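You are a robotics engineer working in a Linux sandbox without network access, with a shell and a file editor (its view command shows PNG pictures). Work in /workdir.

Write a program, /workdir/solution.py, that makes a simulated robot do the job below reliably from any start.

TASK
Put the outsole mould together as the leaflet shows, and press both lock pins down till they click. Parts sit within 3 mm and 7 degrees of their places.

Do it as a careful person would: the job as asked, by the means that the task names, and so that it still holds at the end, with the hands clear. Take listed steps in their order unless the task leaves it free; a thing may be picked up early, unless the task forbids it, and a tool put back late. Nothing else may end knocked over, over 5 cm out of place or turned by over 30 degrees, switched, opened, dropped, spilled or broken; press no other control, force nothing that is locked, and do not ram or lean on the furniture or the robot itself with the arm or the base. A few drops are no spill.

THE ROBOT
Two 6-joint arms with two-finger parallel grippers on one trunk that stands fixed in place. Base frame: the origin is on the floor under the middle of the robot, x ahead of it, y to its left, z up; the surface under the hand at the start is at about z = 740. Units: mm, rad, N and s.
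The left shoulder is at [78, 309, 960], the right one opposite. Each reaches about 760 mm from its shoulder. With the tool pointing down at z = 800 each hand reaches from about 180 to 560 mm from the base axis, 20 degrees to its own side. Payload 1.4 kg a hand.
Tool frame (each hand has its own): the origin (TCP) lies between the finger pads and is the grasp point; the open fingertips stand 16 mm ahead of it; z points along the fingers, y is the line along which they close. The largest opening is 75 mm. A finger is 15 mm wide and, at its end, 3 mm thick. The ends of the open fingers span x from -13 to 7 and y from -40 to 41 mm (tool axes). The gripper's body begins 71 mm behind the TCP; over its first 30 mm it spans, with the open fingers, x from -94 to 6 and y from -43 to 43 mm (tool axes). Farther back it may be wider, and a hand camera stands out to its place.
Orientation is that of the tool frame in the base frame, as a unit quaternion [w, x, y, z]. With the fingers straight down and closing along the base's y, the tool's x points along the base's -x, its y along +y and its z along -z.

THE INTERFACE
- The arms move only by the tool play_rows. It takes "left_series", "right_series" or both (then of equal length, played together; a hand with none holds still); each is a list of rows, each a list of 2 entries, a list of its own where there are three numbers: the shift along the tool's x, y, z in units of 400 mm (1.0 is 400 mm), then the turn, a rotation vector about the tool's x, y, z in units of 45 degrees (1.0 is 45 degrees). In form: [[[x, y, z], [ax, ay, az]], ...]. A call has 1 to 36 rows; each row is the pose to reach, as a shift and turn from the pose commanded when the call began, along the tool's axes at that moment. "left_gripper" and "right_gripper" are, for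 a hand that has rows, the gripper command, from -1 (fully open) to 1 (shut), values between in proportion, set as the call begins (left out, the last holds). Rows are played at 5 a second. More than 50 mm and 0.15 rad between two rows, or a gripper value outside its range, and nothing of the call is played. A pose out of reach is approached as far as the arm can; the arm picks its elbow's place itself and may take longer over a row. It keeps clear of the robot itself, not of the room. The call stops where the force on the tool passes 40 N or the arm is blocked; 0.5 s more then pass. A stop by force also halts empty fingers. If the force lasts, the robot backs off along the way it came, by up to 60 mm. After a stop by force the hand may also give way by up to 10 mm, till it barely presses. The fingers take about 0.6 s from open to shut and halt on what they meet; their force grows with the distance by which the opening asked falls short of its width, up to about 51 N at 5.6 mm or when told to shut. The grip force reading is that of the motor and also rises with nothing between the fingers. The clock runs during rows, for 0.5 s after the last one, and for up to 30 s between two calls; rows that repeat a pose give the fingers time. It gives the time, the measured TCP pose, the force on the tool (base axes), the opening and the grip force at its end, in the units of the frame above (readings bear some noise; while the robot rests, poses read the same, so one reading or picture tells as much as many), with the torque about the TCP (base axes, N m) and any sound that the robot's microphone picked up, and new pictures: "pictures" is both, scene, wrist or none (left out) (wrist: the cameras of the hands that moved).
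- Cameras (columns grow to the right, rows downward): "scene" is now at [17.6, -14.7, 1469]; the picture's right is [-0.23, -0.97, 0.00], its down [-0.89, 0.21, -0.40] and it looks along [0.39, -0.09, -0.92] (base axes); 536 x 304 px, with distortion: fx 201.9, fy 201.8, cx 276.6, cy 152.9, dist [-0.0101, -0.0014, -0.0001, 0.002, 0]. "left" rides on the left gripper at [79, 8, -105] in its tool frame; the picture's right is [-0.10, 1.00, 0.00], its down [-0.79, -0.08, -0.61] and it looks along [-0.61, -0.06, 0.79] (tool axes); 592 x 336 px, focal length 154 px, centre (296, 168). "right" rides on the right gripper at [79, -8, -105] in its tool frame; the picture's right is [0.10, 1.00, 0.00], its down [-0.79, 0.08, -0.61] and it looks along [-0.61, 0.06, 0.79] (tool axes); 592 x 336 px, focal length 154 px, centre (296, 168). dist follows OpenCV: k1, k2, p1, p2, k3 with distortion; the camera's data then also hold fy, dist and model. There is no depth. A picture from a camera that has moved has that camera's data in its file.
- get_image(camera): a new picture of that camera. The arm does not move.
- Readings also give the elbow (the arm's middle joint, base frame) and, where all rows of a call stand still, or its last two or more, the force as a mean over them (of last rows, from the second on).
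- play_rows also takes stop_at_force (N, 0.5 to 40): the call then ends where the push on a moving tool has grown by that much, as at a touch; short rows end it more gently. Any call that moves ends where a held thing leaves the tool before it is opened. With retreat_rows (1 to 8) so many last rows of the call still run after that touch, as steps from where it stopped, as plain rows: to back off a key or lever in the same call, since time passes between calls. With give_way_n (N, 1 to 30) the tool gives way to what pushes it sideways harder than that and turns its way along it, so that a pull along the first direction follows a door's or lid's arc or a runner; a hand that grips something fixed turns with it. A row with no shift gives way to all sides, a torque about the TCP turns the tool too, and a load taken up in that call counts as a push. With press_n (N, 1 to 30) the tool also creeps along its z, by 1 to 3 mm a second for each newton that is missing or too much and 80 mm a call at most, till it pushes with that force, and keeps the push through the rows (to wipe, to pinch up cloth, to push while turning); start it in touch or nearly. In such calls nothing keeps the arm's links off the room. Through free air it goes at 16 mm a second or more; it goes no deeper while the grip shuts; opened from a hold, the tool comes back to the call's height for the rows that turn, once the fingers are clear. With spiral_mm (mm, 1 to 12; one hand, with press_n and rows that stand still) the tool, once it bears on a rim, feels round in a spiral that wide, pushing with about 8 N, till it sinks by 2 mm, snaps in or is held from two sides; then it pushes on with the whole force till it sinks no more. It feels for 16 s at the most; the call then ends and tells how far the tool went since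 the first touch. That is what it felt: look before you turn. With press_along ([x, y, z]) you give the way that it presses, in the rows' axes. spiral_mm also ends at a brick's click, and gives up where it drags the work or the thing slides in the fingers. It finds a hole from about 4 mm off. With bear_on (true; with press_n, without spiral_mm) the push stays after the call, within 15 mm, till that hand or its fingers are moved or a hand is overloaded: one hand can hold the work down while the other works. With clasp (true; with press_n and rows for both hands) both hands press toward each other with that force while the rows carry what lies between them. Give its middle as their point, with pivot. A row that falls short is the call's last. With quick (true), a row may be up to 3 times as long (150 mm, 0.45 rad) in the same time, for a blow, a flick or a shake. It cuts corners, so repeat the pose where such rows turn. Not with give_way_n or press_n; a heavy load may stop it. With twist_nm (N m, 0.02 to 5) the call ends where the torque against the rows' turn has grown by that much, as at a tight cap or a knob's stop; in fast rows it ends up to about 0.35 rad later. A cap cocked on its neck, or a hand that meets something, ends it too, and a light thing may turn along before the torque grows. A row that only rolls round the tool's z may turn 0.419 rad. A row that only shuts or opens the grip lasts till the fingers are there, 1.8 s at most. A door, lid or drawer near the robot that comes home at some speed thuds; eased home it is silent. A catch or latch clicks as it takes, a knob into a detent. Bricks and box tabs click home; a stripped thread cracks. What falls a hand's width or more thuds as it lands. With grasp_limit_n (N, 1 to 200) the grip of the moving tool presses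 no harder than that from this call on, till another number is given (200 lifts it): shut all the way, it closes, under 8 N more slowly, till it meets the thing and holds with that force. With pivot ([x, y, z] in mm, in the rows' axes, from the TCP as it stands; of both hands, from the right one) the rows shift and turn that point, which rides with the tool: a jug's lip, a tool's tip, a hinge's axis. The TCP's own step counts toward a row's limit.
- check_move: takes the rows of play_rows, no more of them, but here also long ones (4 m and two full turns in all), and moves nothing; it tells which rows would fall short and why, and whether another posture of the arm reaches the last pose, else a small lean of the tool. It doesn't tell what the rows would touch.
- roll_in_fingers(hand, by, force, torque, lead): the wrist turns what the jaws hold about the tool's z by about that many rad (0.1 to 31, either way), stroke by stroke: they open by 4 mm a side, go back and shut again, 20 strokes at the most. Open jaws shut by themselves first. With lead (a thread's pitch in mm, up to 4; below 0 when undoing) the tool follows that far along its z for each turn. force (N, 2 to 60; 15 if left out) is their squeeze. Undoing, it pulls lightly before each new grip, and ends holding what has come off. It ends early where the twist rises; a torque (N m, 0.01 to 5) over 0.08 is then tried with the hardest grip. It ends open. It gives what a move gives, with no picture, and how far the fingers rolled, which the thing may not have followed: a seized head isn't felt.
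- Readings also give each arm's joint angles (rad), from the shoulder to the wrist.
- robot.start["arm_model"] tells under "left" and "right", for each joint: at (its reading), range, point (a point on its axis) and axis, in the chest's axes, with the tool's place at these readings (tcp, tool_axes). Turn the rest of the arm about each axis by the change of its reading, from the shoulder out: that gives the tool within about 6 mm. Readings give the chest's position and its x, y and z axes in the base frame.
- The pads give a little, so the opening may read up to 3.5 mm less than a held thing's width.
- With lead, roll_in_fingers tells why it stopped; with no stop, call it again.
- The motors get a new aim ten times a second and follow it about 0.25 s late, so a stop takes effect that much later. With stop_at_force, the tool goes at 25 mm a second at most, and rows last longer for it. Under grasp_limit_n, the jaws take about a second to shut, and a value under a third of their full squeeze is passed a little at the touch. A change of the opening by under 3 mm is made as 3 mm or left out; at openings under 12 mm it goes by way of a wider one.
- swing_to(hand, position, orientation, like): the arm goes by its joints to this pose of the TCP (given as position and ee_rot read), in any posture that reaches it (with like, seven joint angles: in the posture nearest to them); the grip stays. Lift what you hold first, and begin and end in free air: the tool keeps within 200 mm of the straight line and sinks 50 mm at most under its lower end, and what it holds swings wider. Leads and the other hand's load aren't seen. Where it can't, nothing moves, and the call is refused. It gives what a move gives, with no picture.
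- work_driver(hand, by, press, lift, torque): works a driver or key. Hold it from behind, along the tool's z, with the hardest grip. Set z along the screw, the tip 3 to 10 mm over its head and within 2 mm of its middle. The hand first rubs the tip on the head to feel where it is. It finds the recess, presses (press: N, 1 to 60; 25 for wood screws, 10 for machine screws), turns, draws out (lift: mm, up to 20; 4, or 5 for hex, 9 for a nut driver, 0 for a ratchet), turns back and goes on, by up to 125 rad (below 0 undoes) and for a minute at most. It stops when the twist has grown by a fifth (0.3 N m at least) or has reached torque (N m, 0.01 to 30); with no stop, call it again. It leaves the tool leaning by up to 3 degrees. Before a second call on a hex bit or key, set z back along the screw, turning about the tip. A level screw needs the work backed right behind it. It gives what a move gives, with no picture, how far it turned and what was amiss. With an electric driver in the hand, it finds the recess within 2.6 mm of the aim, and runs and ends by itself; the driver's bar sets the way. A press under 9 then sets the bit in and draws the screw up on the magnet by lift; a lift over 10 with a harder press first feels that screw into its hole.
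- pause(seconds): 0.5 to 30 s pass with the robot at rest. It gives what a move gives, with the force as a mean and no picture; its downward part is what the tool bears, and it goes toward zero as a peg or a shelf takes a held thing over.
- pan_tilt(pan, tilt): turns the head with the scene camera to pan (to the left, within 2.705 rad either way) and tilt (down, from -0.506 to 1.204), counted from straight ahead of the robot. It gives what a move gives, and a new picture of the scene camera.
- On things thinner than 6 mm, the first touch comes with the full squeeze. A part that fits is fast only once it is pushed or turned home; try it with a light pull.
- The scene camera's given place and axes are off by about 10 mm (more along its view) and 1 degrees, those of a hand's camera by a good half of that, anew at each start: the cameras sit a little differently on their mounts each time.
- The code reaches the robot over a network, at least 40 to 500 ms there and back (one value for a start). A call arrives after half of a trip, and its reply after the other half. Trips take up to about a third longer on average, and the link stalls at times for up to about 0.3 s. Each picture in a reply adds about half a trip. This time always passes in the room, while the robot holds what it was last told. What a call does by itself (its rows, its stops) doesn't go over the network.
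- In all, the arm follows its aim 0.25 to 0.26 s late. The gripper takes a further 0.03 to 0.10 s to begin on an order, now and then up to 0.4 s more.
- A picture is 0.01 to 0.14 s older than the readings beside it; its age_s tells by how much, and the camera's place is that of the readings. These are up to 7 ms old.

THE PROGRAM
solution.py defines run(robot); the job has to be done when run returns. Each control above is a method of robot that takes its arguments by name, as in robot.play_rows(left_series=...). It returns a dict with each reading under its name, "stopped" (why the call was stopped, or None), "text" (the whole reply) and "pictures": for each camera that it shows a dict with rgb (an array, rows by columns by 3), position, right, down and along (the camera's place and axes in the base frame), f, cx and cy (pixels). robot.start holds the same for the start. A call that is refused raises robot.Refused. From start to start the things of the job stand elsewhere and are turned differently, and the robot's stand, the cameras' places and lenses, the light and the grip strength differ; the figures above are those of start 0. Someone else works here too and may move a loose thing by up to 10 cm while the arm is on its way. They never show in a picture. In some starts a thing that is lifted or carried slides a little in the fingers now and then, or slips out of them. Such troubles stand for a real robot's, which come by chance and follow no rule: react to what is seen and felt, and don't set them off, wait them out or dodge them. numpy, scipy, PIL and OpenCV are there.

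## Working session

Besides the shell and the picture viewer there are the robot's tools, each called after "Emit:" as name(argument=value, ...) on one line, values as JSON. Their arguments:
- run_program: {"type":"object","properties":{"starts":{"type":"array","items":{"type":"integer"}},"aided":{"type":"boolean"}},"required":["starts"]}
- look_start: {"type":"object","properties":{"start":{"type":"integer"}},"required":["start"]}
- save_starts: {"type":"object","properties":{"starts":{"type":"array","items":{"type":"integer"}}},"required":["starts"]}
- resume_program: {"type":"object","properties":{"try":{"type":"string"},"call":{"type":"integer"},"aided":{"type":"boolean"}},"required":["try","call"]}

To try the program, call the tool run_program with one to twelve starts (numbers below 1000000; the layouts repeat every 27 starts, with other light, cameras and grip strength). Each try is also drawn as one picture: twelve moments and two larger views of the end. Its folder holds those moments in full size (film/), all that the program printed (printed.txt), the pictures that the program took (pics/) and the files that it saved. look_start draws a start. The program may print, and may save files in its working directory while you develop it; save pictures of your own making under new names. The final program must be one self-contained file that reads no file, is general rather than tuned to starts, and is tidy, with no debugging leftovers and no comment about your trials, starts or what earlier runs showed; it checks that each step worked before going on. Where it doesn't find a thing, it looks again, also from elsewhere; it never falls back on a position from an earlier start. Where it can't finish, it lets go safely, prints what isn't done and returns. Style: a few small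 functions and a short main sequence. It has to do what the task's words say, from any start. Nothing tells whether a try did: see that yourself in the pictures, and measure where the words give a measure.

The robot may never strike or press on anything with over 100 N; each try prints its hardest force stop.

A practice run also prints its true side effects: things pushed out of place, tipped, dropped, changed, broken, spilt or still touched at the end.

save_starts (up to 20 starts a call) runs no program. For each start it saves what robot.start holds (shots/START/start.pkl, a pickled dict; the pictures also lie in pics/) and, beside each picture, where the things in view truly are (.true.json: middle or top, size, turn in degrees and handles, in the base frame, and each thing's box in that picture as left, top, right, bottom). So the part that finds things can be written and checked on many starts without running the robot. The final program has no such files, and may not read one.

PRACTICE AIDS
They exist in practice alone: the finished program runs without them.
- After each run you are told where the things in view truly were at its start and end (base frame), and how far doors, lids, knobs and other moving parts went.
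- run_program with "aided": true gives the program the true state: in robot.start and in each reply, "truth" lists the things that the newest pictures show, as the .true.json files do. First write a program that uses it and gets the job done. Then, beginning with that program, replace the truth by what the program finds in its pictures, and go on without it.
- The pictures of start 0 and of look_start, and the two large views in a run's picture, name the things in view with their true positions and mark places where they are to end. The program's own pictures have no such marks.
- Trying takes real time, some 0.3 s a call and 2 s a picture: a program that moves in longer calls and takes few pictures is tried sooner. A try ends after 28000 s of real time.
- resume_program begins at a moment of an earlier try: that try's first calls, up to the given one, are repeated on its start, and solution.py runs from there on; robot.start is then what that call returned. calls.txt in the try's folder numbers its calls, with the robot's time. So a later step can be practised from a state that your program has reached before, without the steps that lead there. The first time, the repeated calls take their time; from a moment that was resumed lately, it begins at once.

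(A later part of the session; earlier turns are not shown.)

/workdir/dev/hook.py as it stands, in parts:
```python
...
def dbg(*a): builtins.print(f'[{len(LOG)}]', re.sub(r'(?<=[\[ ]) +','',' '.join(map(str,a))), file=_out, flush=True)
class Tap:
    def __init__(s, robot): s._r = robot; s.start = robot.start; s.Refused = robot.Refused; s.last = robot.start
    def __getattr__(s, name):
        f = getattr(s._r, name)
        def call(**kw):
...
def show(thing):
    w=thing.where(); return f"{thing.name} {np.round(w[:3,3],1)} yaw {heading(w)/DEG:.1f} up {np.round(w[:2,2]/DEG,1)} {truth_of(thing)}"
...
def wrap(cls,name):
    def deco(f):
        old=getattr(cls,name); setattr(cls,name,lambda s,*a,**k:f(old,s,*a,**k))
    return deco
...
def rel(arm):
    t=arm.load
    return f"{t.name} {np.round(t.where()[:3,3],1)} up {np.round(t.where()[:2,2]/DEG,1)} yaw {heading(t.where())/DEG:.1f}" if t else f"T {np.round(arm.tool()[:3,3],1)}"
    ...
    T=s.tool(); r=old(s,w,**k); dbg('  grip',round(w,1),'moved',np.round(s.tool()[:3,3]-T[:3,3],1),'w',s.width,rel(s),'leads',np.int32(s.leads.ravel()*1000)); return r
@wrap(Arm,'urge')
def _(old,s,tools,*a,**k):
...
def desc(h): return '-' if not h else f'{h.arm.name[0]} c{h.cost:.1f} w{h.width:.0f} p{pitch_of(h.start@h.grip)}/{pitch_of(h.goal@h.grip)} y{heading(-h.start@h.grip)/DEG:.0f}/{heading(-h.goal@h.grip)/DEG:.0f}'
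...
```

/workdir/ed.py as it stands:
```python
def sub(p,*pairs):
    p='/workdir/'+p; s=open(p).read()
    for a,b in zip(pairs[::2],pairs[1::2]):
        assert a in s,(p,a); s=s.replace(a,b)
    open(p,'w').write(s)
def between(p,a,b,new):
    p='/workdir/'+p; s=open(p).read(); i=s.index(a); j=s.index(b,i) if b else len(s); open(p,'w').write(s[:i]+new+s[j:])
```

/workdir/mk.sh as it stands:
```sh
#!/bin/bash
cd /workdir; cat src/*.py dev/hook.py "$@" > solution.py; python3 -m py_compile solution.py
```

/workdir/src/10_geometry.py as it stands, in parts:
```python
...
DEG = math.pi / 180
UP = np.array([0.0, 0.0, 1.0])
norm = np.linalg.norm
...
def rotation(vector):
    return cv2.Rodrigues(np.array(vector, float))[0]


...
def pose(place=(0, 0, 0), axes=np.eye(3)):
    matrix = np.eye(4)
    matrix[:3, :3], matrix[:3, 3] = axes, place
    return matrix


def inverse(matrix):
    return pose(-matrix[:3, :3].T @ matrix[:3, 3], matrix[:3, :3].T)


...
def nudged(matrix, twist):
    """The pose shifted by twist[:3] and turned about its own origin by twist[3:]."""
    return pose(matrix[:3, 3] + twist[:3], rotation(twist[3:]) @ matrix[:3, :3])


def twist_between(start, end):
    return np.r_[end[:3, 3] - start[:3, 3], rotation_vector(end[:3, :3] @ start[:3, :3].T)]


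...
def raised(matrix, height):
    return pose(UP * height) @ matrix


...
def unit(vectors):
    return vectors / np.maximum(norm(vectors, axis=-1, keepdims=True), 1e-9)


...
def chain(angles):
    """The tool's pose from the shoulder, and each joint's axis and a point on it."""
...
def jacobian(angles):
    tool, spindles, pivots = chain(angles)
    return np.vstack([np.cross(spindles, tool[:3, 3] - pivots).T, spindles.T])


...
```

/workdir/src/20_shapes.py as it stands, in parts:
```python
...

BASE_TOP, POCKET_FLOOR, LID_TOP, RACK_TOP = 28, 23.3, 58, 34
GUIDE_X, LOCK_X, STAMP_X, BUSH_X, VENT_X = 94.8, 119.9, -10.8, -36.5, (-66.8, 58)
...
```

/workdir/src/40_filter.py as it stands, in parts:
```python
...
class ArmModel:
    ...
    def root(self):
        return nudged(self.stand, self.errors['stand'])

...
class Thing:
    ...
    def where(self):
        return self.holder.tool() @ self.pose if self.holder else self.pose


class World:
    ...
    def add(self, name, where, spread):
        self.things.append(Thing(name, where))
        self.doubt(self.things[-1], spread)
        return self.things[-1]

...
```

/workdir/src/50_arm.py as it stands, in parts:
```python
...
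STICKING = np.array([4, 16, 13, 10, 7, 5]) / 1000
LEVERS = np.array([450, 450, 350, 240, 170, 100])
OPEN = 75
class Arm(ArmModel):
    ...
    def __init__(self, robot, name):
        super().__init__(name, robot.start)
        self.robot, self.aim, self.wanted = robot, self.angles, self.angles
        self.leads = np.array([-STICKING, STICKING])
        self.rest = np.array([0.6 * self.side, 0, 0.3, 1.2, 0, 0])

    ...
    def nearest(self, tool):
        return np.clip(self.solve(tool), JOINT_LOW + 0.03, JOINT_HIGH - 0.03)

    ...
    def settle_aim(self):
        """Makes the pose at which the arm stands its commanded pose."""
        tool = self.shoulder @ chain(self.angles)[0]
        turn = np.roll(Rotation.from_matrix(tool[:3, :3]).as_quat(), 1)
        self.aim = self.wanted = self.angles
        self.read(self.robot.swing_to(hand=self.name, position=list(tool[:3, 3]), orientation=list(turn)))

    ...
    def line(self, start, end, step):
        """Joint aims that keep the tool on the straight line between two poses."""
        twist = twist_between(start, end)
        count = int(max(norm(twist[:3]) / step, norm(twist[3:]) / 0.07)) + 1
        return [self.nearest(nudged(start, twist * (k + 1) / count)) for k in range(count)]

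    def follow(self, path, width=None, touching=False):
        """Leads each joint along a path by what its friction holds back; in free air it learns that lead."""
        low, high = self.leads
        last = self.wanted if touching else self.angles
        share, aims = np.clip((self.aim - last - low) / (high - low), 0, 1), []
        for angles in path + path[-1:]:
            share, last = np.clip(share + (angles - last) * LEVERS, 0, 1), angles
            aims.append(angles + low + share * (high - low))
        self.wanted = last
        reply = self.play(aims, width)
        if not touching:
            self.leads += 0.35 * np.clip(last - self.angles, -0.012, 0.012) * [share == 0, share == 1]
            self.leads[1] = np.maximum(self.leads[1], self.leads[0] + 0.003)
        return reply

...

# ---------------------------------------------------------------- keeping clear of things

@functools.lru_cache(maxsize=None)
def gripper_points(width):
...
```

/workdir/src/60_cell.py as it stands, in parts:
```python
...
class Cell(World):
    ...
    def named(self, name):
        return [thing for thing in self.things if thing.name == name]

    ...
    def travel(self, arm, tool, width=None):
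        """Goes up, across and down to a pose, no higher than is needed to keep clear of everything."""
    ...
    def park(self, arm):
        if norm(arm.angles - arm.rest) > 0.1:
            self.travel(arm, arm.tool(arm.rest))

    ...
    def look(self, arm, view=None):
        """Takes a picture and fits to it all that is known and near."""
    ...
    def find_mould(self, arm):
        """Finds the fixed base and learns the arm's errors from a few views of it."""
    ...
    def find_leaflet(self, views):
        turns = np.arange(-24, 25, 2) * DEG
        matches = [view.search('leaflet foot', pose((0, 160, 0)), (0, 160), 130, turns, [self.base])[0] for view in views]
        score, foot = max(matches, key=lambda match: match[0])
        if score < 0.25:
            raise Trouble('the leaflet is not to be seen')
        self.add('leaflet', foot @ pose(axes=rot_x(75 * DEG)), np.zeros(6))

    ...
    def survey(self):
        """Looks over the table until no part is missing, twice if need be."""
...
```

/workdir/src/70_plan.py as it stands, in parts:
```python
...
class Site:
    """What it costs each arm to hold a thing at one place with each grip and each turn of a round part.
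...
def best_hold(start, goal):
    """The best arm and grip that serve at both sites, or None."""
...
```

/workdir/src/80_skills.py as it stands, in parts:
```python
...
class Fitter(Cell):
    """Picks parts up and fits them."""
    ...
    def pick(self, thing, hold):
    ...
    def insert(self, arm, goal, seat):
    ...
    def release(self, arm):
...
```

```bash
cd /workdir && python3 - <<'EOF'
import sys; sys.path.insert(0,'/workdir')
from ed import *
between('src/50_arm.py','    def follow(self','\n\n# ---------------------------------------------------------------- keeping','''    def led(self, path):
        """The aims that lead each joint along a path by what its friction holds back, and the share of each lead."""
        low, high = self.leads
        share, aims = np.clip((self.aim - self.angles - low) / (high - low), 0, 1), []
        for last, angles in zip([self.angles, *path], path):
            share = np.clip(share + (angles - last) * LEVERS, 0, 1)
            aims.append(angles + low + share * (high - low))
        return aims, share

    def follow(self, path, width=None):
        """Moves along a path through free air and learns the leads from what is missing at its end."""
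        aims, share = self.led(path + path[-1:])
        self.play(aims, width)
        self.leads += 0.3 * np.clip(path[-1] - self.angles, -0.01, 0.01) * [share == 0, share == 1]
        self.leads[1] = np.maximum(self.leads[1], self.leads[0] + 0.003)

    def glide(self, tool, step=8):
        self.follow(self.line(self.tool(), tool, step))

    def urge(self, point, steps):
        """Goes through steps of (tool pose, force, rows), loading the joints so that a point of the tool pushes thus."""
        path, loads, start, before = [], [], self.tool(), np.zeros(3)
        for tool, force, rows in steps:
            for share in np.arange(1, rows + 1) / rows:
                path.append(self.nearest(nudged(start, twist_between(start, tool) * share)))
                push, hand = (before + (force - before) * share) @ self.root()[:3, :3], chain(path[-1])[0]
                loads.append(np.r_[push, np.cross(hand[:3, :3] @ point, push)] @ jacobian(path[-1]) / STIFFNESS)
            start, before = tool, force
        return self.play(list(np.add(self.led(path)[0], loads)))

    def grip(self, width, **options):
        return self.play([self.aim] * 5, width, **options)
''')
sub('src/50_arm.py',"self.robot, self.aim, self.wanted = robot, self.angles, self.angles","self.robot, self.aim = robot, self.angles","self.aim = self.wanted = self.angles","self.aim = self.angles",
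"LEVERS =","STIFFNESS = np.array([80, 80, 80, 10, 10, 10]) * 1000\nLEVERS =")
sub('src/20_shapes.py','28, 23.3, 58, 34','28, 23, 58, 34')
between('dev/hook.py',"@wrap(Arm,'urge')","KIN=[]",'''CHUNK=[0]
@wrap(Arm,'urge')
def _(old,s,point,steps,*a,**k):
    if CHUNK[0]:
        def play(aims,**kk):
            del s.play
            for i in range(0,len(aims),CHUNK[0]):
                r=s.play(aims[i:i+CHUNK[0]],**kk); dbg('     .',i+CHUNK[0],'F',force(s),rel(s))
            return r
        s.play=play
    r=old(s,point,steps,*a,**k); e=twist_between(steps[-1][0],s.tool()); dbg('  urge  lag',np.round(e[:3],1),np.round(e[3:]/DEG,1),'F',force(s),rel(s)); return r
''')
EOF
cat > dev/e7.py <<'EOF'
def trial(c,arm,goal,entry,half,way,lean,N,aside,back=4,drag=1.0):
    thing=arm.load; across=np.cross(UP,way); pivot=goal[:3,3]+half*way+UP*entry
    def tool(along,up,lean=0,side=0):
        return pose(way*along+UP*up+across*side)@pose(pivot,rotation(across*lean))@pose(-pivot)@raised(goal,entry)@inverse(thing.pose)
    arm.glide(tool(-back,8,lean,aside),15); arm.settle_aim(); c.look(arm)
    for _ in range(6):
        arm.glide(tool(-back,2.5,lean,aside)); e=twist_between(tool(-back,2.5,lean,aside),arm.tool())
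        if norm(e[:2])<0.7: break
    tip=thing.pose[:3,3]; down=-UP*N
    if back:
        arm.urge(tip,[(tool(-back,-1,lean,aside),0*down,3),(tool(-back,-1,lean,aside),down,2),(tool(3,-2,lean,aside),down+way*N*drag,10)])
        h1=thing.where()[:3,3]-goal[:3,3]-UP*entry
        arm.urge(tip,[(arm.tool(),down+way*N*drag,1),(tool(0,-3,0,aside),down+way*N*drag*.4,5),(tool(0,-5,0,aside),down,3)])
    else:
        arm.urge(tip,[(tool(0,-1,0,aside),0*down,3),(tool(0,-2,0,aside),down,5)]); h1=e[:3]+across*aside
    h=thing.where()[:3,3]-goal[:3,3]-UP*entry
    dbg('TRIAL',thing.name,'way',np.round(way[:2],1),'lean',round(lean/DEG),'N',N,'aside',round(aside+e[:3]@across,1),'mid',np.round([h1@way,h1@across,h1[2]],1),'end',np.round([h@way,h@across,h[2]],1),'IN' if h[2]<-2.7 else 'out')
    arm.settle_aim(); arm.glide(raised(arm.tool(),8-h[2]))
def main(robot):
    c=Fitter(robot); c.park(c.arms[1]); views=c.find_mould(c.arms[0]); c.find_leaflet(views); c.find_mould(c.arms[1])
    c.missing=[n for n in c.missing if n!='lock pin']; c.survey()
    for name,p,entry,half in (('stamp',(STAMP_X,0,15.5),7.5,5.6),('guide pin',(-GUIDE_X,0,8),20,4.9)):
        t=c.named(name)[-1]; h=best_hold(Site(c,t,t.pose,20,12),Site(c,t,pose(p),entry,6)); dbg('=====',name,desc(h),show(t)); arm=h.arm
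        c.pick(t,h); c.travel(arm,raised(h.goal@inverse(t.pose),entry+15)); c.look(arm)
        out=unit((h.goal[:3,3]-arm.root()[:3,3])*(1,1,0)); side=np.cross(UP,out)
        for way in (out,side):
            for a in (0,1,-1,1.7,-1.7,2.5): trial(c,arm,h.goal,entry,half,way,0,5,a,0)
        for way in (out,-out,side):
            for lean in (0,12*DEG):
                for a in (1.3,-2.2): trial(c,arm,h.goal,entry,half,way,lean,3.5,a)
        for _ in range(4):
            trial(c,arm,h.goal,entry,half,side,12*DEG,3.5,0)
        c.travel(arm,raised(h.start@inverse(t.pose),25)); 
        if name=='stamp': arm.glide(pose((0,0,0.5))@h.start@inverse(t.pose)); c.release(arm)
EOF
./mk.sh dev/e7.py
```

```text
(no output)
```

Emit:
run_program(starts=[13], aided=true)

```text
start 13: the program ran to its end; ended at 958 s after 638 calls; force stops 0; side effects: md guide0 is still touched; picture: runs/020_start13/film.png
truly, at the start (base frame, mm): heel tread plate middle [601.0, -267.0, 752.0], turned -9.0 degrees; arch tread plate middle [470.0, -153.0, 747.0], turned 35.0 degrees; ball tread plate middle [393.0, -174.0, 747.0], turned 27.0 degrees; toe tread plate middle [587.0, -328.0, 747.0], turned -85.0 degrees; size stamp middle [420.0, -373.0, 750.0], turned -57.0 degrees; heel filler middle [533.0, -230.0, 745.0], turned -147.0 degrees; mould frame middle [304.0, 60.0, 751.0], turned -108.0 degrees; mould lid middle [436.0, 504.0, 755.0], turned 169.0 degrees; guide pin middle [517.0, 385.0, 782.0], turned -90.0 degrees; air vent middle [303.0, 385.0, 776.0], turned -90.0 degrees; guide pin middle [477.0, 385.0, 782.0], turned -90.0 degrees; air vent middle [269.0, 385.0, 776.0], turned -90.0 degrees; pouring bush middle [343.0, 385.0, 779.0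], turned -90.0 degrees; lock pin middle [246.0, 510.0, 750.0], turned -167.0 degrees; lock pin middle [607.0, 340.0, 750.0], turned 18.0 degrees
truly, at the end (base frame, mm): heel tread plate middle [601.0, -267.0, 752.0], turned -9.0 degrees; arch tread plate middle [470.0, -153.0, 747.0], turned 35.0 degrees; ball tread plate middle [393.0, -174.0, 747.0], turned 27.0 degrees; toe tread plate middle [587.0, -328.0, 747.0], turned -85.0 degrees; size stamp middle [420.0, -371.0, 750.0], turned -49.0 degrees; heel filler middle [533.0, -230.0, 745.0], turned -147.0 degrees; mould frame middle [304.0, 60.0, 751.0], turned -108.0 degrees; mould lid middle [436.0, 504.0, 755.0], turned 169.0 degrees; guide pin middle [516.0, 384.0, 808.0], turned -88.0 degrees; pouring bush middle [343.0, 385.0, 779.0], turned -90.0 degrees; lock pin middle [607.0, 340.0, 750.0], turned 18.0 degrees; yellow sandal middle [327.0, 645.0, 760.0], turned -5.0 degrees; shoe box lid flap middle [402.0, 730.0, 741.0], turned to 0.0 degrees (shut 90.0, open 0.0); mould leaflet middle [694.0, 43.0, 873.0], turned -104.0 degrees; shoe box left lid wing middle [523.0, 823.0, 741.0], turned to 0.0 degrees (shut 90.0, open 0.0)
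truly, parts that move: shoe box lid flap turns from 90 (shut) to 0 (open) degrees: 0 at the start, 0 to 0 on the way, 0 at the end; shoe box left lid wing turns from 90 (shut) to 0 (open) degrees: 0 at the start, 0 to 0 on the way, 0 at the end
```

```bash
cd /workdir && grep -E "TRIAL|=====|TROUB|Trace" runs/020_start13/out.txt | cut -c1-170 | sed 's/TRIAL //'; tail -5 runs/020_start13/out.txt | cut -c1-200
```

```text
[50] ===== stamp r c3.5 w11 p20/20 y90/135 stamp [434.9 -27.4 -0. ] yaw 0.1 up [-0. -0.] true err [-0.1 2.6 0.5] yaw 33 tilt 0
[72] stamp way [-0.7 0.7] lean 0 N 5 aside 0.0 mid [1.3 0. 2.4] end [-1.1 -0.8 -8. ] IN
[81] stamp way [-0.7 0.7] lean 0 N 5 aside 0.6 mid [-0.1 0.6 1.1] end [-0.5 1.5 -1.2] out
[92] stamp way [-0.7 0.7] lean 0 N 5 aside -1.2 mid [0. -1.2 0.6] end [-0.9 -1. -8.4] IN
[104] stamp way [-0.7 0.7] lean 0 N 5 aside 1.7 mid [-0.1 1.7 -0.8] end [-0.4 1.4 -1.5] out
[113] stamp way [-0.7 0.7] lean 0 N 5 aside -1.6 mid [-0.5 -1.6 -1. ] end [-0.8 -1.2 -8.7] IN
[124] stamp way [-0.7 0.7] lean 0 N 5 aside 2.9 mid [0.4 2.9 -0.1] end [0.3 2.9 -1.1] out
[134] stamp way [-0.7 -0.7] lean 0 N 5 aside -0.5 mid [-0.3 -0.5 0.8] end [-0.2 0.3 -8.8] IN
[142] stamp way [-0.7 -0.7] lean 0 N 5 aside 0.9 mid [-0.2 0.9 0.4] end [1.1 1.3 -0.9] out
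[153] stamp way [-0.7 -0.7] lean 0 N 5 aside -0.7 mid [-0.3 -0.7 0.2] end [-0.4 -0.9 -7.5] IN
[160] stamp way [-0.7 -0.7] lean 0 N 5 aside 2.0 mid [-0.2 2. 1.2] end [1.1 3. -2. ] out
[167] stamp way [-0.7 -0.7] lean 0 N 5 aside -1.7 mid [0. -1.7 1.6] end [-0.6 -0. -9.5] IN
[175] stamp way [-0.7 -0.7] lean 0 N 5 aside 2.6 mid [0.4 2.6 -2.5] end [0.4 6.1 -2.8] IN
[185] stamp way [-0.7 0.7] lean 0 N 3.5 aside 1.5 mid [23.2 1.9 0. ] end [15.7 2.3 -2.4] out
[193] stamp way [-0.7 0.7] lean 0 N 3.5 aside -2.3 mid [21.3 -2.5 -1.3] end [17.5 -1.9 -2.6] out
[206] stamp way [-0.7 0.7] lean 12 N 3.5 aside 0.2 mid [-27.9 0.5 -3.5] end [-14.4 1.1 -4.4] IN
[219] stamp way [-0.7 0.7] lean 12 N 3.5 aside -3.6 mid [-34.9 -3.3 -4.1] end [-27.1 -1.7 -5. ] IN
[232] stamp way [0.7 -0.7] lean 0 N 3.5 aside 1.3 mid [4.3 0.6 -9.1] end [1.9 0.3 -8.9] IN
[244] stamp way [0.7 -0.7] lean 0 N 3.5 aside -2.4 mid [6.2 -0.7 -5.5] end [1.5 -0.8 -9.3] IN
[257] stamp way [0.7 -0.7] lean 12 N 3.5 aside 0.7 mid [2.3 1.4 -7. ] end [2. 0.8 -9.3] IN
[267] stamp way [0.7 -0.7] lean 12 N 3.5 aside -2.3 mid [10.9 -3.5 -4.1] end [12.5 -1.6 -4.7] IN
[279] stamp way [-0.7 -0.7] lean 0 N 3.5 aside 0.8 mid [12.5 4. -4.9] end [14.5 4. -5.4] IN
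[287] stamp way [-0.7 -0.7] lean 0 N 3.5 aside -2.1 mid [1.8 1.2 -8.8] end [0. 1.4 -9.6] IN
[298] stamp way [-0.7 -0.7] lean 12 N 3.5 aside 1.8 mid [0.6 1.5 -7. ] end [0.2 0.9 -9.5] IN
[310] stamp way [-0.7 -0.7] lean 12 N 3.5 aside -2.6 mid [1.4 1.5 -8.1] end [0.9 1. -9.6] IN
[322] stamp way [-0.7 -0.7] lean 12 N 3.5 aside -0.6 mid [2.2 1.7 -4.8] end [1.8 1.5 -10.2] IN
[330] stamp way [-0.7 -0.7] lean 12 N 3.5 aside -0.4 mid [0.3 2.4 -7.8] end [0.1 1.6 -10. ] IN
[339] stamp way [-0.7 -0.7] lean 12 N 3.5 aside 0.3 mid [13. 1.3 -4.7] end [13.4 0.6 -6.6] IN
[350] stamp way [-0.7 -0.7] lean 12 N 3.5 aside 0.3 mid [0.9 2. -7.6] end [0.8 1.4 -9.8] IN
[358] ===== guide pin l c2.1 w10 p5/5 y105/75 guide pin [-326.3 68.7 14.1] yaw 90.0 up [-0. -0.] true err [-3.3 1.7 -0.4] yaw 0 tilt 0
[376] guide pin way [0.4 0.9] lean 0 N 5 aside -0.2 mid [-0.6 -0.2 0.4] end [-2. -0.9 -14.3] IN
[383] guide pin way [0.4 0.9] lean 0 N 5 aside 0.6 mid [-0.4 0.6 0.6] end [-2.3 0.5 -2.1] out
[391] guide pin way [0.4 0.9] lean 0 N 5 aside -0.6 mid [0.4 -0.6 0.1] end [-2.2 -0.5 -15.8] IN
[399] guide pin way [0.4 0.9] lean 0 N 5 aside 1.5 mid [-0.4 1.5 0.3] end [-0.6 1.7 -2.5] out
[409] guide pin way [0.4 0.9] lean 0 N 5 aside -2.3 mid [0.2 -2.3 -0.3] end [-0. -1.6 -2.7] out
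[421] guide pin way [0.4 0.9] lean 0 N 5 aside 3.5 mid [1.8 3.5 0.8] end [-2.1 2.7 -1.7] out
[433] guide pin way [-0.9 0.4] lean 0 N 5 aside 1.5 mid [-0.7 1.5 -1.1] end [-0.7 1.6 -12.4] IN
[440] guide pin way [-0.9 0.4] lean 0 N 5 aside 1.0 mid [-0.3 1. 0.7] end [-0.1 1.5 -14.1] IN
[450] guide pin way [-0.9 0.4] lean 0 N 5 aside -0.3 mid [0.1 -0.3 0.3] end [-0.2 -0.1 -2.8] IN
[457] guide pin way [-0.9 0.4] lean 0 N 5 aside 1.3 mid [0.2 1.3 1.7] end [-0.2 1.6 -12.3] IN
[466] guide pin way [-0.9 0.4] lean 0 N 5 aside -2.2 mid [-0.1 -2.2 0.4] end [-0.5 2.9 -16.4] IN
[473] guide pin way [-0.9 0.4] lean 0 N 5 aside 2.7 mid [-0.3 2.7 -1. ] end [0. 3.7 -1.8] out
[482] guide pin way [0.4 0.9] lean 0 N 3.5 aside 1.4 mid [33.9 2. -0.8] end [28.3 1.6 -2. ] out
[491] guide pin way [0.4 0.9] lean 0 N 3.5 aside -2.0 mid [0.7 -0.9 -4.4] end [-1.8 -1.7 -12.3] IN
[501] guide pin way [0.4 0.9] lean 12 N 3.5 aside 1.4 mid [1. 0.5 -7.4] end [-0.1 1. -15.8] IN
[512] guide pin way [0.4 0.9] lean 12 N 3.5 aside -2.6 mid [2.6 -1. -3.4] end [0.1 -1.4 -16.3] IN
[522] guide pin way [-0.4 -0.9] lean 0 N 3.5 aside 1.5 mid [5.1 1. -4.2] end [1.4 0.4 -14.6] IN
[532] guide pin way [-0.4 -0.9] lean 0 N 3.5 aside -1.8 mid [5.5 -2. -3.2] end [1.6 -0.8 -14.5] IN
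[545] guide pin way [-0.4 -0.9] lean 12 N 3.5 aside 1.7 mid [3.5 0.4 -6.4] end [1.8 0.4 -15.5] IN
[555] guide pin way [-0.4 -0.9] lean 12 N 3.5 aside -2.5 mid [5.9 -0.4 -3.2] end [2.7 -1.2 -14.6] IN
[564] guide pin way [-0.9 0.4] lean 0 N 3.5 aside 1.0 mid [2. 2.7 -9.9] end [-0.4 2.6 -13.4] IN
[577] guide pin way [-0.9 0.4] lean 0 N 3.5 aside -2.3 mid [18.7 -0.5 -2.1] end [25.7 0.1 -2.2] out
[585] guide pin way [-0.9 0.4] lean 12 N 3.5 aside 0.6 mid [0.9 3. -7.9] end [-0.3 3.2 -14.9] IN
[593] guide pin way [-0.9 0.4] lean 12 N 3.5 aside -2.0 mid [3.2 1.5 -3.6] end [-0.2 2.5 -13.5] IN
[603] guide pin way [-0.9 0.4] lean 12 N 3.5 aside -0.1 mid [1.3 1.8 -7.8] end [-0.3 3. -13.4] IN
[611] guide pin way [-0.9 0.4] lean 12 N 3.5 aside 0.4 mid [1.5 2.3 -7.2] end [0.4 2.3 -13.4] IN
[623] guide pin way [-0.9 0.4] lean 12 N 3.5 aside -0.0 mid [1.4 1.8 -7.9] end [-0.2 2.6 -14.2] IN
[635] guide pin way [-0.9 0.4] lean 12 N 3.5 aside -0.2 mid [1.8 1.4 -7.4] end [-0.3 2.3 -13.8] IN
[633]  glide err [0.3 0.1 0.7] [0.1 -0. 0. ] F [-1.4 -3.6 -1.1] guide pin [-90.9 -1.1 32.2] up [-11.2 4.1] yaw 74.9
[634]  urge lag [1.4 -1.3 -6.3] [-0.3 0.7 -0.6] F [3.8 -5.3 1.1] guide pin [-97. -0.6 20.6] up [-10.4 4.6] yaw 74.3
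[635]  urge lag [-0.4 -1.5 -8.7] [-0.9 0.2 0.1] F [-0.5 0.9 -0.5] guide pin [-95.3 -2.3 14.2] up [0.2 0.9] yaw 75.1
[635] TRIAL guide pin way [-0.9 0.4] lean 12 N 3.5 aside -0.2 mid [1.8 1.4 -7.4] end [-0.3 2.3 -13.8] IN
[637]  glide err [0.1 0.8 -0.1] [0.2 -0.1 0. ] F [-0. -0.5 -0.8] guide pin [-94.6 -0.6 36.2] up [-0.1 0.5] yaw 75.1
```

```bash
cd /workdir && ls && ls src dev && wc -l src/*.py dev/*.py && cat mk.sh && cat src/00* src/10_geometry.py src/20_shapes.py
```

```text
__pycache__
cal1.py
cal2.py
cal3.py
core.py
dev
ed.py
fing.py
fitbase.py
kin.py
mk.sh
mont.py
ortho.py
pics
pl.py
rect.py
rp.py
runs
shots
sn.py
solution.py
src
start0
t1.py
t10.py
t11.py
t12.py
t13.py
t2.py
t3.py
t4.py
t5.py
t6.py
t7.py
t8.py
t9.py
trk.py
v
dev:
base0.py
base1.py
e1.py
e2.py
e3.py
e4.py
e5.py
e6.py
e7.py
hook.py
quiet.py

src:
10_geometry.py
20_shapes.py
30_vision.py
40_filter.py
50_arm.py
60_cell.py
70_plan.py
80_skills.py
  152 src/10_geometry.py
  173 src/20_shapes.py
  179 src/30_vision.py
  267 src/40_filter.py
  140 src/50_arm.py
  201 src/60_cell.py
  125 src/70_plan.py
   89 src/80_skills.py
   32 dev/base0.py
   73 dev/base1.py
   14 dev/e1.py
   25 dev/e2.py
   18 dev/e3.py
    9 dev/e4.py
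   13 dev/e5.py
   30 dev/e6.py
   34 dev/e7.py
  112 dev/hook.py
    2 dev/quiet.py
 1688 total
#!/bin/bash
cd /workdir; cat src/*.py dev/hook.py "$@" > solution.py; python3 -m py_compile solution.py
"""Assembles the outsole mould as its leaflet shows and presses both lock pins home.

All places are in the mould's frame: the origin lies on the table under the middle of the base,
x runs from heel to toe, y away from the robot and z up. Units are mm and rad.

The hand cameras are the only measure of place. Known shapes are fitted to the edges in every
picture, and one Kalman filter keeps both the parts' poses and the errors of each arm.
"""
import collections
import functools
import itertools
import math

import cv2
import numpy as np
from scipy.interpolate import CubicSpline
from scipy.spatial.transform import Rotation

DEG = math.pi / 180
UP = np.array([0.0, 0.0, 1.0])
norm = np.linalg.norm


class Trouble(Exception):
    """A step did not work."""


# ---------------------------------------------------------------- geometry

def rot_x(a):
    c, s = math.cos(a), math.sin(a)
    return np.array([[1, 0, 0], [0, c, -s], [0, s, c]])


def rot_y(a):
    c, s = math.cos(a), math.sin(a)
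    return np.array([[c, 0, s], [0, 1, 0], [-s, 0, c]])


def rot_z(a):
    c, s = math.cos(a), math.sin(a)
    return np.array([[c, -s, 0], [s, c, 0], [0, 0, 1]])


def rotation(vector):
    return cv2.Rodrigues(np.array(vector, float))[0]


def rotation_vector(matrix):
    return Rotation.from_matrix(matrix).as_rotvec()


def pose(place=(0, 0, 0), axes=np.eye(3)):
    matrix = np.eye(4)
    matrix[:3, :3], matrix[:3, 3] = axes, place
    return matrix


def inverse(matrix):
    return pose(-matrix[:3, :3].T @ matrix[:3, 3], matrix[:3, :3].T)


def moved(matrix, points):
    return np.asarray(points) @ matrix[:3, :3].T + matrix[:3, 3]


def nudged(matrix, twist):
    """The pose shifted by twist[:3] and turned about its own origin by twist[3:]."""
    return pose(matrix[:3, 3] + twist[:3], rotation(twist[3:]) @ matrix[:3, :3])


def twist_between(start, end):
    return np.r_[end[:3, 3] - start[:3, 3], rotation_vector(end[:3, :3] @ start[:3, :3].T)]


def carried_twist(frame, other):
    """The matrix that gives the twist of another frame which rides on the first."""
    matrix = np.eye(6)
    matrix[:3, 3:] = np.cross(np.eye(3), other[:3, 3] - frame[:3, 3]).T
    return matrix


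def raised(matrix, height):
    return pose(UP * height) @ matrix


def heading(matrix, axis=0):
    return math.atan2(matrix[1, axis], matrix[0, axis])


def wrapped(angle):
    return (angle + math.pi) % (2 * math.pi) - math.pi


def unit(vectors):
    return vectors / np.maximum(norm(vectors, axis=-1, keepdims=True), 1e-9)


def hand_axes(yaw, pitch):
    """Fingers down, closing level, and leaning by pitch towards the heading yaw."""
    return rot_z(yaw) @ rot_y(-pitch) @ np.diag([-1.0, 1.0, -1.0])


# ---------------------------------------------------------------- arm kinematics

JOINTS = [(rot_z, 2, (20, 0, 0)), (rot_y, 1, (0, 0, 264)), (rot_y, 1, (245, 0, 60)),
          (rot_y, 1, (74, 0, 0)), (rot_z, 2, (35.3, 0, 0)), (rot_x, 0, (131, 0, -44))]
FLANGE = rot_y(90 * DEG)
JOINT_LOW = np.array([-1.5, -0.3, -1.15, -1.535, -1.535, -2.059])
JOINT_HIGH = np.array([1.5, 2.059, 1.483, 1.535, 1.535, 2.059])


def chain(angles):
    """The tool's pose from the shoulder, and each joint's axis and a point on it."""
    place, axes, pivots, spindles = np.zeros(3), np.eye(3), [], []
    for angle, (turn, axis, link) in zip(angles, JOINTS):
        pivots.append(place)
        spindles.append(axes[:, axis])
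        axes = axes @ turn(angle)
        place = place + axes @ link
    return pose(place, axes @ FLANGE), np.array(spindles), np.array(pivots)


def jacobian(angles):
    tool, spindles, pivots = chain(angles)
    return np.vstack([np.cross(spindles, tool[:3, 3] - pivots).T, spindles.T])


def joint_angles(tools):
    """The joint angles for tool poses given from the shoulder; the arm is stretched if they are too far."""
    x, y, up = np.moveaxis(tools[..., :3, 3] - tools[..., :3, :3] @ (44, 0, 166.3), -1, 0)
    swing, axes = np.arctan2(y, x), tools[..., :3, :3] @ FLANGE.T
    cos, sin = np.cos(swing)[..., None], np.sin(swing)[..., None]
    ahead, across = cos * axes[..., 0, :] + sin * axes[..., 1, :], cos * axes[..., 1, :] - sin * axes[..., 0, :]
    dip = np.arctan2(-axes[..., 2, 0], ahead[..., 0])
    out, up = np.hypot(x, y) - 20 - 74 * np.cos(dip), up + 74 * np.sin(dip)
    forearm = math.hypot(245, 60)
    cosine = (out ** 2 + up ** 2 - 264 ** 2 - forearm ** 2) / (2 * 264 * forearm)
    bend = np.arccos(np.clip(cosine, -1, 1))
    shoulder = np.arctan2(out, up) - np.arctan2(forearm * np.sin(bend), 264 + forearm * cosine)
    elbow = bend - math.atan2(245, 60)
    return np.stack([swing, shoulder, elbow, dip - shoulder - elbow, np.arcsin(np.clip(across[..., 0], -1, 1)),
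                     np.arctan2(-across[..., 2], across[..., 1])], -1)


def gravity_torques(angles):
    """Roughly what the arm's own weight asks of each joint, in N m."""
    tool, spindles, pivots = chain(angles)
    centres = np.vstack([(pivots[1:4] + pivots[2:5]) / 2, pivots[4], moved(tool, (-35, 0, -90))])
    weights = np.array([14.4, 9.6, 4.6, 3.9, 7.8])[:, None] * -UP / 1000
    return np.array([0] + [np.cross(centres[j - 1:] - pivots[j], weights[j - 1:]).sum(0) @ spindles[j]
                           for j in range(1, 6)])


# ---------------------------------------------------------------- shapes

def circle(radius, x=0.0, y=0.0):
    angles = np.linspace(0, 2 * math.pi, int(12 + 1.5 * radius), endpoint=False)
    radius /= math.cos(angles[1] / 2)
    return np.c_[x + radius * np.cos(angles), y + radius * np.sin(angles)]


def rectangle(length, width, x=0.0, y=0.0):
    return np.array([[-1, -1], [1, -1], [1, 1], [-1, 1]]) * (length / 2, width / 2) + (x, y)


def subdivided(outline, step):
    ends = np.roll(outline, -1, 0)
    return np.vstack([np.linspace(a, b, int(norm(b - a) / step) + 1, endpoint=False)
                      for a, b in zip(outline, ends)])


class Prism:
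    """An upright slab: a counter-clockwise outline with holes, between two heights.

    tone names its colour, and shows tells whether its whole silhouette or only its top stands out.
    """

    def __init__(self, outline, bottom, top, tone, holes=(), shows='silhouette'):
        self.outline = subdivided(outline, 5)
        self.holes = [subdivided(hole[::-1], 5) for hole in holes]
        self.bottom, self.top, self.tone, self.shows = bottom, top, tone, shows
        self.corner = outline.min(0) - 4
        solid = np.zeros(np.ceil((outline.max(0) + 4 - self.corner) * 4).astype(int)[::-1], np.uint8)
        loops = [np.round((loop - self.corner) * 64).astype(np.int32) for loop in [outline, *holes]]
        cv2.fillPoly(solid, loops, 1, shift=4)
        self.field = (cv2.distanceTransform(1 - solid, cv2.DIST_L2, 5)
                      - cv2.distanceTransform(solid, cv2.DIST_L2, 5)) / 4

    def distance(self, points):
        """How far the points lie outside the slab; below zero inside it."""
        cells = (points[..., :2] - self.corner) * 4
        inside = np.clip(cells, 0, np.array(self.field.shape[::-1]) - 1)
        column, row = np.moveaxis(np.round(inside).astype(int), -1, 0)
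        beside = self.field[row, column] + norm(cells - inside, axis=-1) / 4
        over = np.maximum(points[..., 2] - self.top, self.bottom - points[..., 2])
        return np.where(np.minimum(beside, over) > 0, np.hypot(beside, over), np.maximum(beside, over))

    def hides(self, points, eye):
        """Which of the points this slab hides from the eye."""
        rays = eye - points
        low = np.r_[self.outline.min(0), self.bottom]
        high = np.r_[self.outline.max(0), self.top]
        crossings = (np.array([low, high])[:, None] - points) / np.where(np.abs(rays) < 1e-6, 1e-6, rays)
        enter, leave = np.maximum(crossings.min(0).max(1), 0), np.minimum(crossings.max(0).min(1), 1)
        hidden = enter < leave
        steps = np.linspace(enter[hidden], leave[hidden], 14)[1:-1, :, None]
        hidden[hidden] = (self.distance(points[hidden] + steps * rays[hidden]) < -0.7).any(0)
        return hidden

    def edges(self, eye):
        """Points on the edges that the eye may see, with each edge's direction and outer side."""
        found = []
        for loop in [self.outline] + self.holes * int(eye[2] > self.top):
            ends = np.roll(loop, -1, 0)
            middles, along = (loop + ends) / 2, np.c_[unit(ends - loop), np.zeros(len(loop))]
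            outward = np.cross(along, UP)
            facing = ((eye[:2] - middles) * outward[:, :2]).sum(1) > 0
            top = np.hstack([middles, np.full((len(loop), 1), self.top), along, outward])
            if loop is not self.outline:
                found.append(np.c_[top, np.ones(len(top))])
                continue
            if self.shows == 'top':
                rim = top[np.full(len(top), eye[2] > self.top)]
            else:
                top[:, 8] = 1
                bottom = np.hstack([middles, np.full((len(loop), 1), self.bottom), along, outward - UP])
                corners = np.flatnonzero(facing != np.roll(facing, 1))
                sides = [[*loop[k], z, *UP, *(outward[k] + outward[k - 1])] for k in corners
                         for z in np.arange(self.bottom + 1.5, self.top - 1, 3)]
                rim = np.vstack([top[facing != (eye[2] > self.top)], bottom[facing != (eye[2] < self.bottom)],
                                 np.reshape(sides, (-1, 9))])
            found.append(np.c_[rim, np.zeros(len(rim))])
        return np.vstack(found)


def corner_points(prisms):
    return np.vstack([np.c_[prism.outline, np.full(len(prism.outline), z)]
                      for prism in prisms for z in (prism.bottom, prism.top)])


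SOLE = np.array([
    (-75.8, 0), (-74.5, -7.5), (-70, -14.7), (-61.7, -20), (-50, -22.2), (-35, -21.8), (-20, -21.2),
    (-5, -22.3), (10, -25.8), (25, -29.7), (38, -30.8), (50, -30), (60, -27), (70, -19), (74.7, -10.8),
    (75.8, -3.3), (74.7, 4), (70, 13), (60, 22), (50, 27), (40, 29.5), (30, 30.3), (18.3, 29.7),
    (5, 27.3), (-10, 24.3), (-25, 23), (-35, 22.4), (-45, 22.6), (-55, 21.8), (-63.3, 18.8), (-70, 14.2),
    (-74.2, 7.5)])


def sole(grown):
    """The pocket's outline, grown by a margin."""
    loop = np.vstack([SOLE, SOLE[0]])
    lengths = np.r_[0, np.cumsum(norm(np.diff(loop, axis=0), axis=1))]
    curve = CubicSpline(lengths, loop, bc_type='periodic')
    steps = np.linspace(0, lengths[-1], 110, endpoint=False)
    return curve(steps) + grown * unit(curve(steps, 1))[:, ::-1] * (1, -1)


def cut(outline, start, end):
    """The part of an outline between two values of x."""
    for limit, side in ((start, 1), (end, -1)):
        kept = []
        for a, b in zip(outline, np.roll(outline, -1, 0)):
            if side * (a[0] - limit) >= 0:
                kept.append(a)
            if (a[0] - limit) * (b[0] - limit) < 0:
                kept.append(a + (b - a) * (limit - a[0]) / (b[0] - a[0]))
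        outline = np.array(kept)
    return outline


def eared_sole():
    """The outline of frame and lid: the sole with an ear for the pins at each end."""
    rim, ear = sole(7.4), 12.6
    angles = np.linspace(-90, 90, 11) * DEG
    tip = np.c_[120 + ear * np.cos(angles), ear * np.sin(angles)]
    near = cut(rim[:, ::-1], -99, -ear)[:, ::-1]
    far = cut(rim[:, ::-1], ear, 99)[:, ::-1]
    near, far = np.roll(near, -near[:, 0].argmin(), 0), np.roll(far, -far[:, 0].argmax(), 0)
    return np.vstack([near, tip, far, -tip])


BASE_TOP, POCKET_FLOOR, LID_TOP, RACK_TOP = 28, 23, 58, 34
GUIDE_X, LOCK_X, STAMP_X, BUSH_X, VENT_X = 94.8, 119.9, -10.8, -36.5, (-66.8, 58)
PLATE_X = {'heel': (-75, -30.2), 'arch': (-29.3, 7.3), 'ball': (8.2, 41.6), 'toe': (42.5, 75)}
RACK_SEATS = {'vent': (-129, -95), 'bush': (-55,), 'guide pin': (79, 119)}


def plate(name, holes=()):
    outline = cut(sole(-0.9), *PLATE_X[name])
    return Prism(outline - (np.mean(PLATE_X[name]), 0), 0, 14, 'green', holes)


PIN_HOLES = [circle(radius, side * x) for radius, x in ((5, GUIDE_X), (4, LOCK_X)) for side in (-1, 1)]
LID_HOLES = [circle(5.3, BUSH_X)] + [circle(3.6, x) for x in VENT_X]
SHAPES = {
    'base': [Prism(rectangle(300, 120), POCKET_FLOOR, BASE_TOP, 'pale', PIN_HOLES + [sole(0)], 'top'),
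             Prism(rectangle(300, 120), 0, POCKET_FLOOR, None, PIN_HOLES + [circle(6.3, STAMP_X)])],
    'stamp': [Prism(circle(5.6), 0, 21, 'yellow')],
    'heel': [plate('heel'), Prism(circle(2.5), 14, 24, None)],
    'arch': [plate('arch', [circle(6.8)])],
    'ball': [plate('ball')],
    'toe': [plate('toe')],
    'filler': [Prism(circle(12), 0, 10, 'brown', [circle(3.2)])],
    'frame': [Prism(eared_sole(), 0, 22, 'pale', PIN_HOLES + [sole(0)], 'top')],
    'lid': [Prism(eared_sole(), 0, 8, 'pale', PIN_HOLES + LID_HOLES, 'top'),
            Prism(rectangle(36, 12.5, 4.2), 8, 30, 'dark')],
    'rack': [Prism(rectangle(300, 36), 0, RACK_TOP, 'brown', [circle(4, -9), circle(4, 37)])],
    'leaflet foot': [Prism(rectangle(365, 30, y=15), 0, 0.1, 'paper', shows='top')],
    'leaflet': [Prism(rectangle(390, 290, y=145), -20, 0, None)],
    'next workplace': [Prism(rectangle(200, 600), 0, 45, None)],
    'guide pin': [Prism(circle(4.9), 0, 55, 'steel')],
    'vent': [Prism(circle(6.5), 7, 19.5, 'copper'), Prism(circle(3.1), 0, 7, None)],
    'bush': [Prism(circle(12), 7, 25.5, 'yellow'), Prism(circle(4.8), 0, 7, None)],
    'lock pin': [Prism(circle(10), 45, 60, 'red'), Prism(circle(3.4), 0.5, 45, 'steel')],
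}
ROUND = ('stamp', 'filler', 'guide pin', 'vent', 'bush', 'lock pin')


def rests(name):
    """The ways in which a part may lie on the table, with its most telling prism over the origin."""
    prisms = SHAPES[name]
    radius = prisms[0].outline[0, 0]
    lying = pose((-(prisms[0].bottom + prisms[0].top) / 2, 0, radius), rot_y(90 * DEG))
    return [pose()] * (name not in ('lock pin',)) + [lying] * (name in ROUND and name != 'filler')cat: 'src/00*': No such file or directory
```

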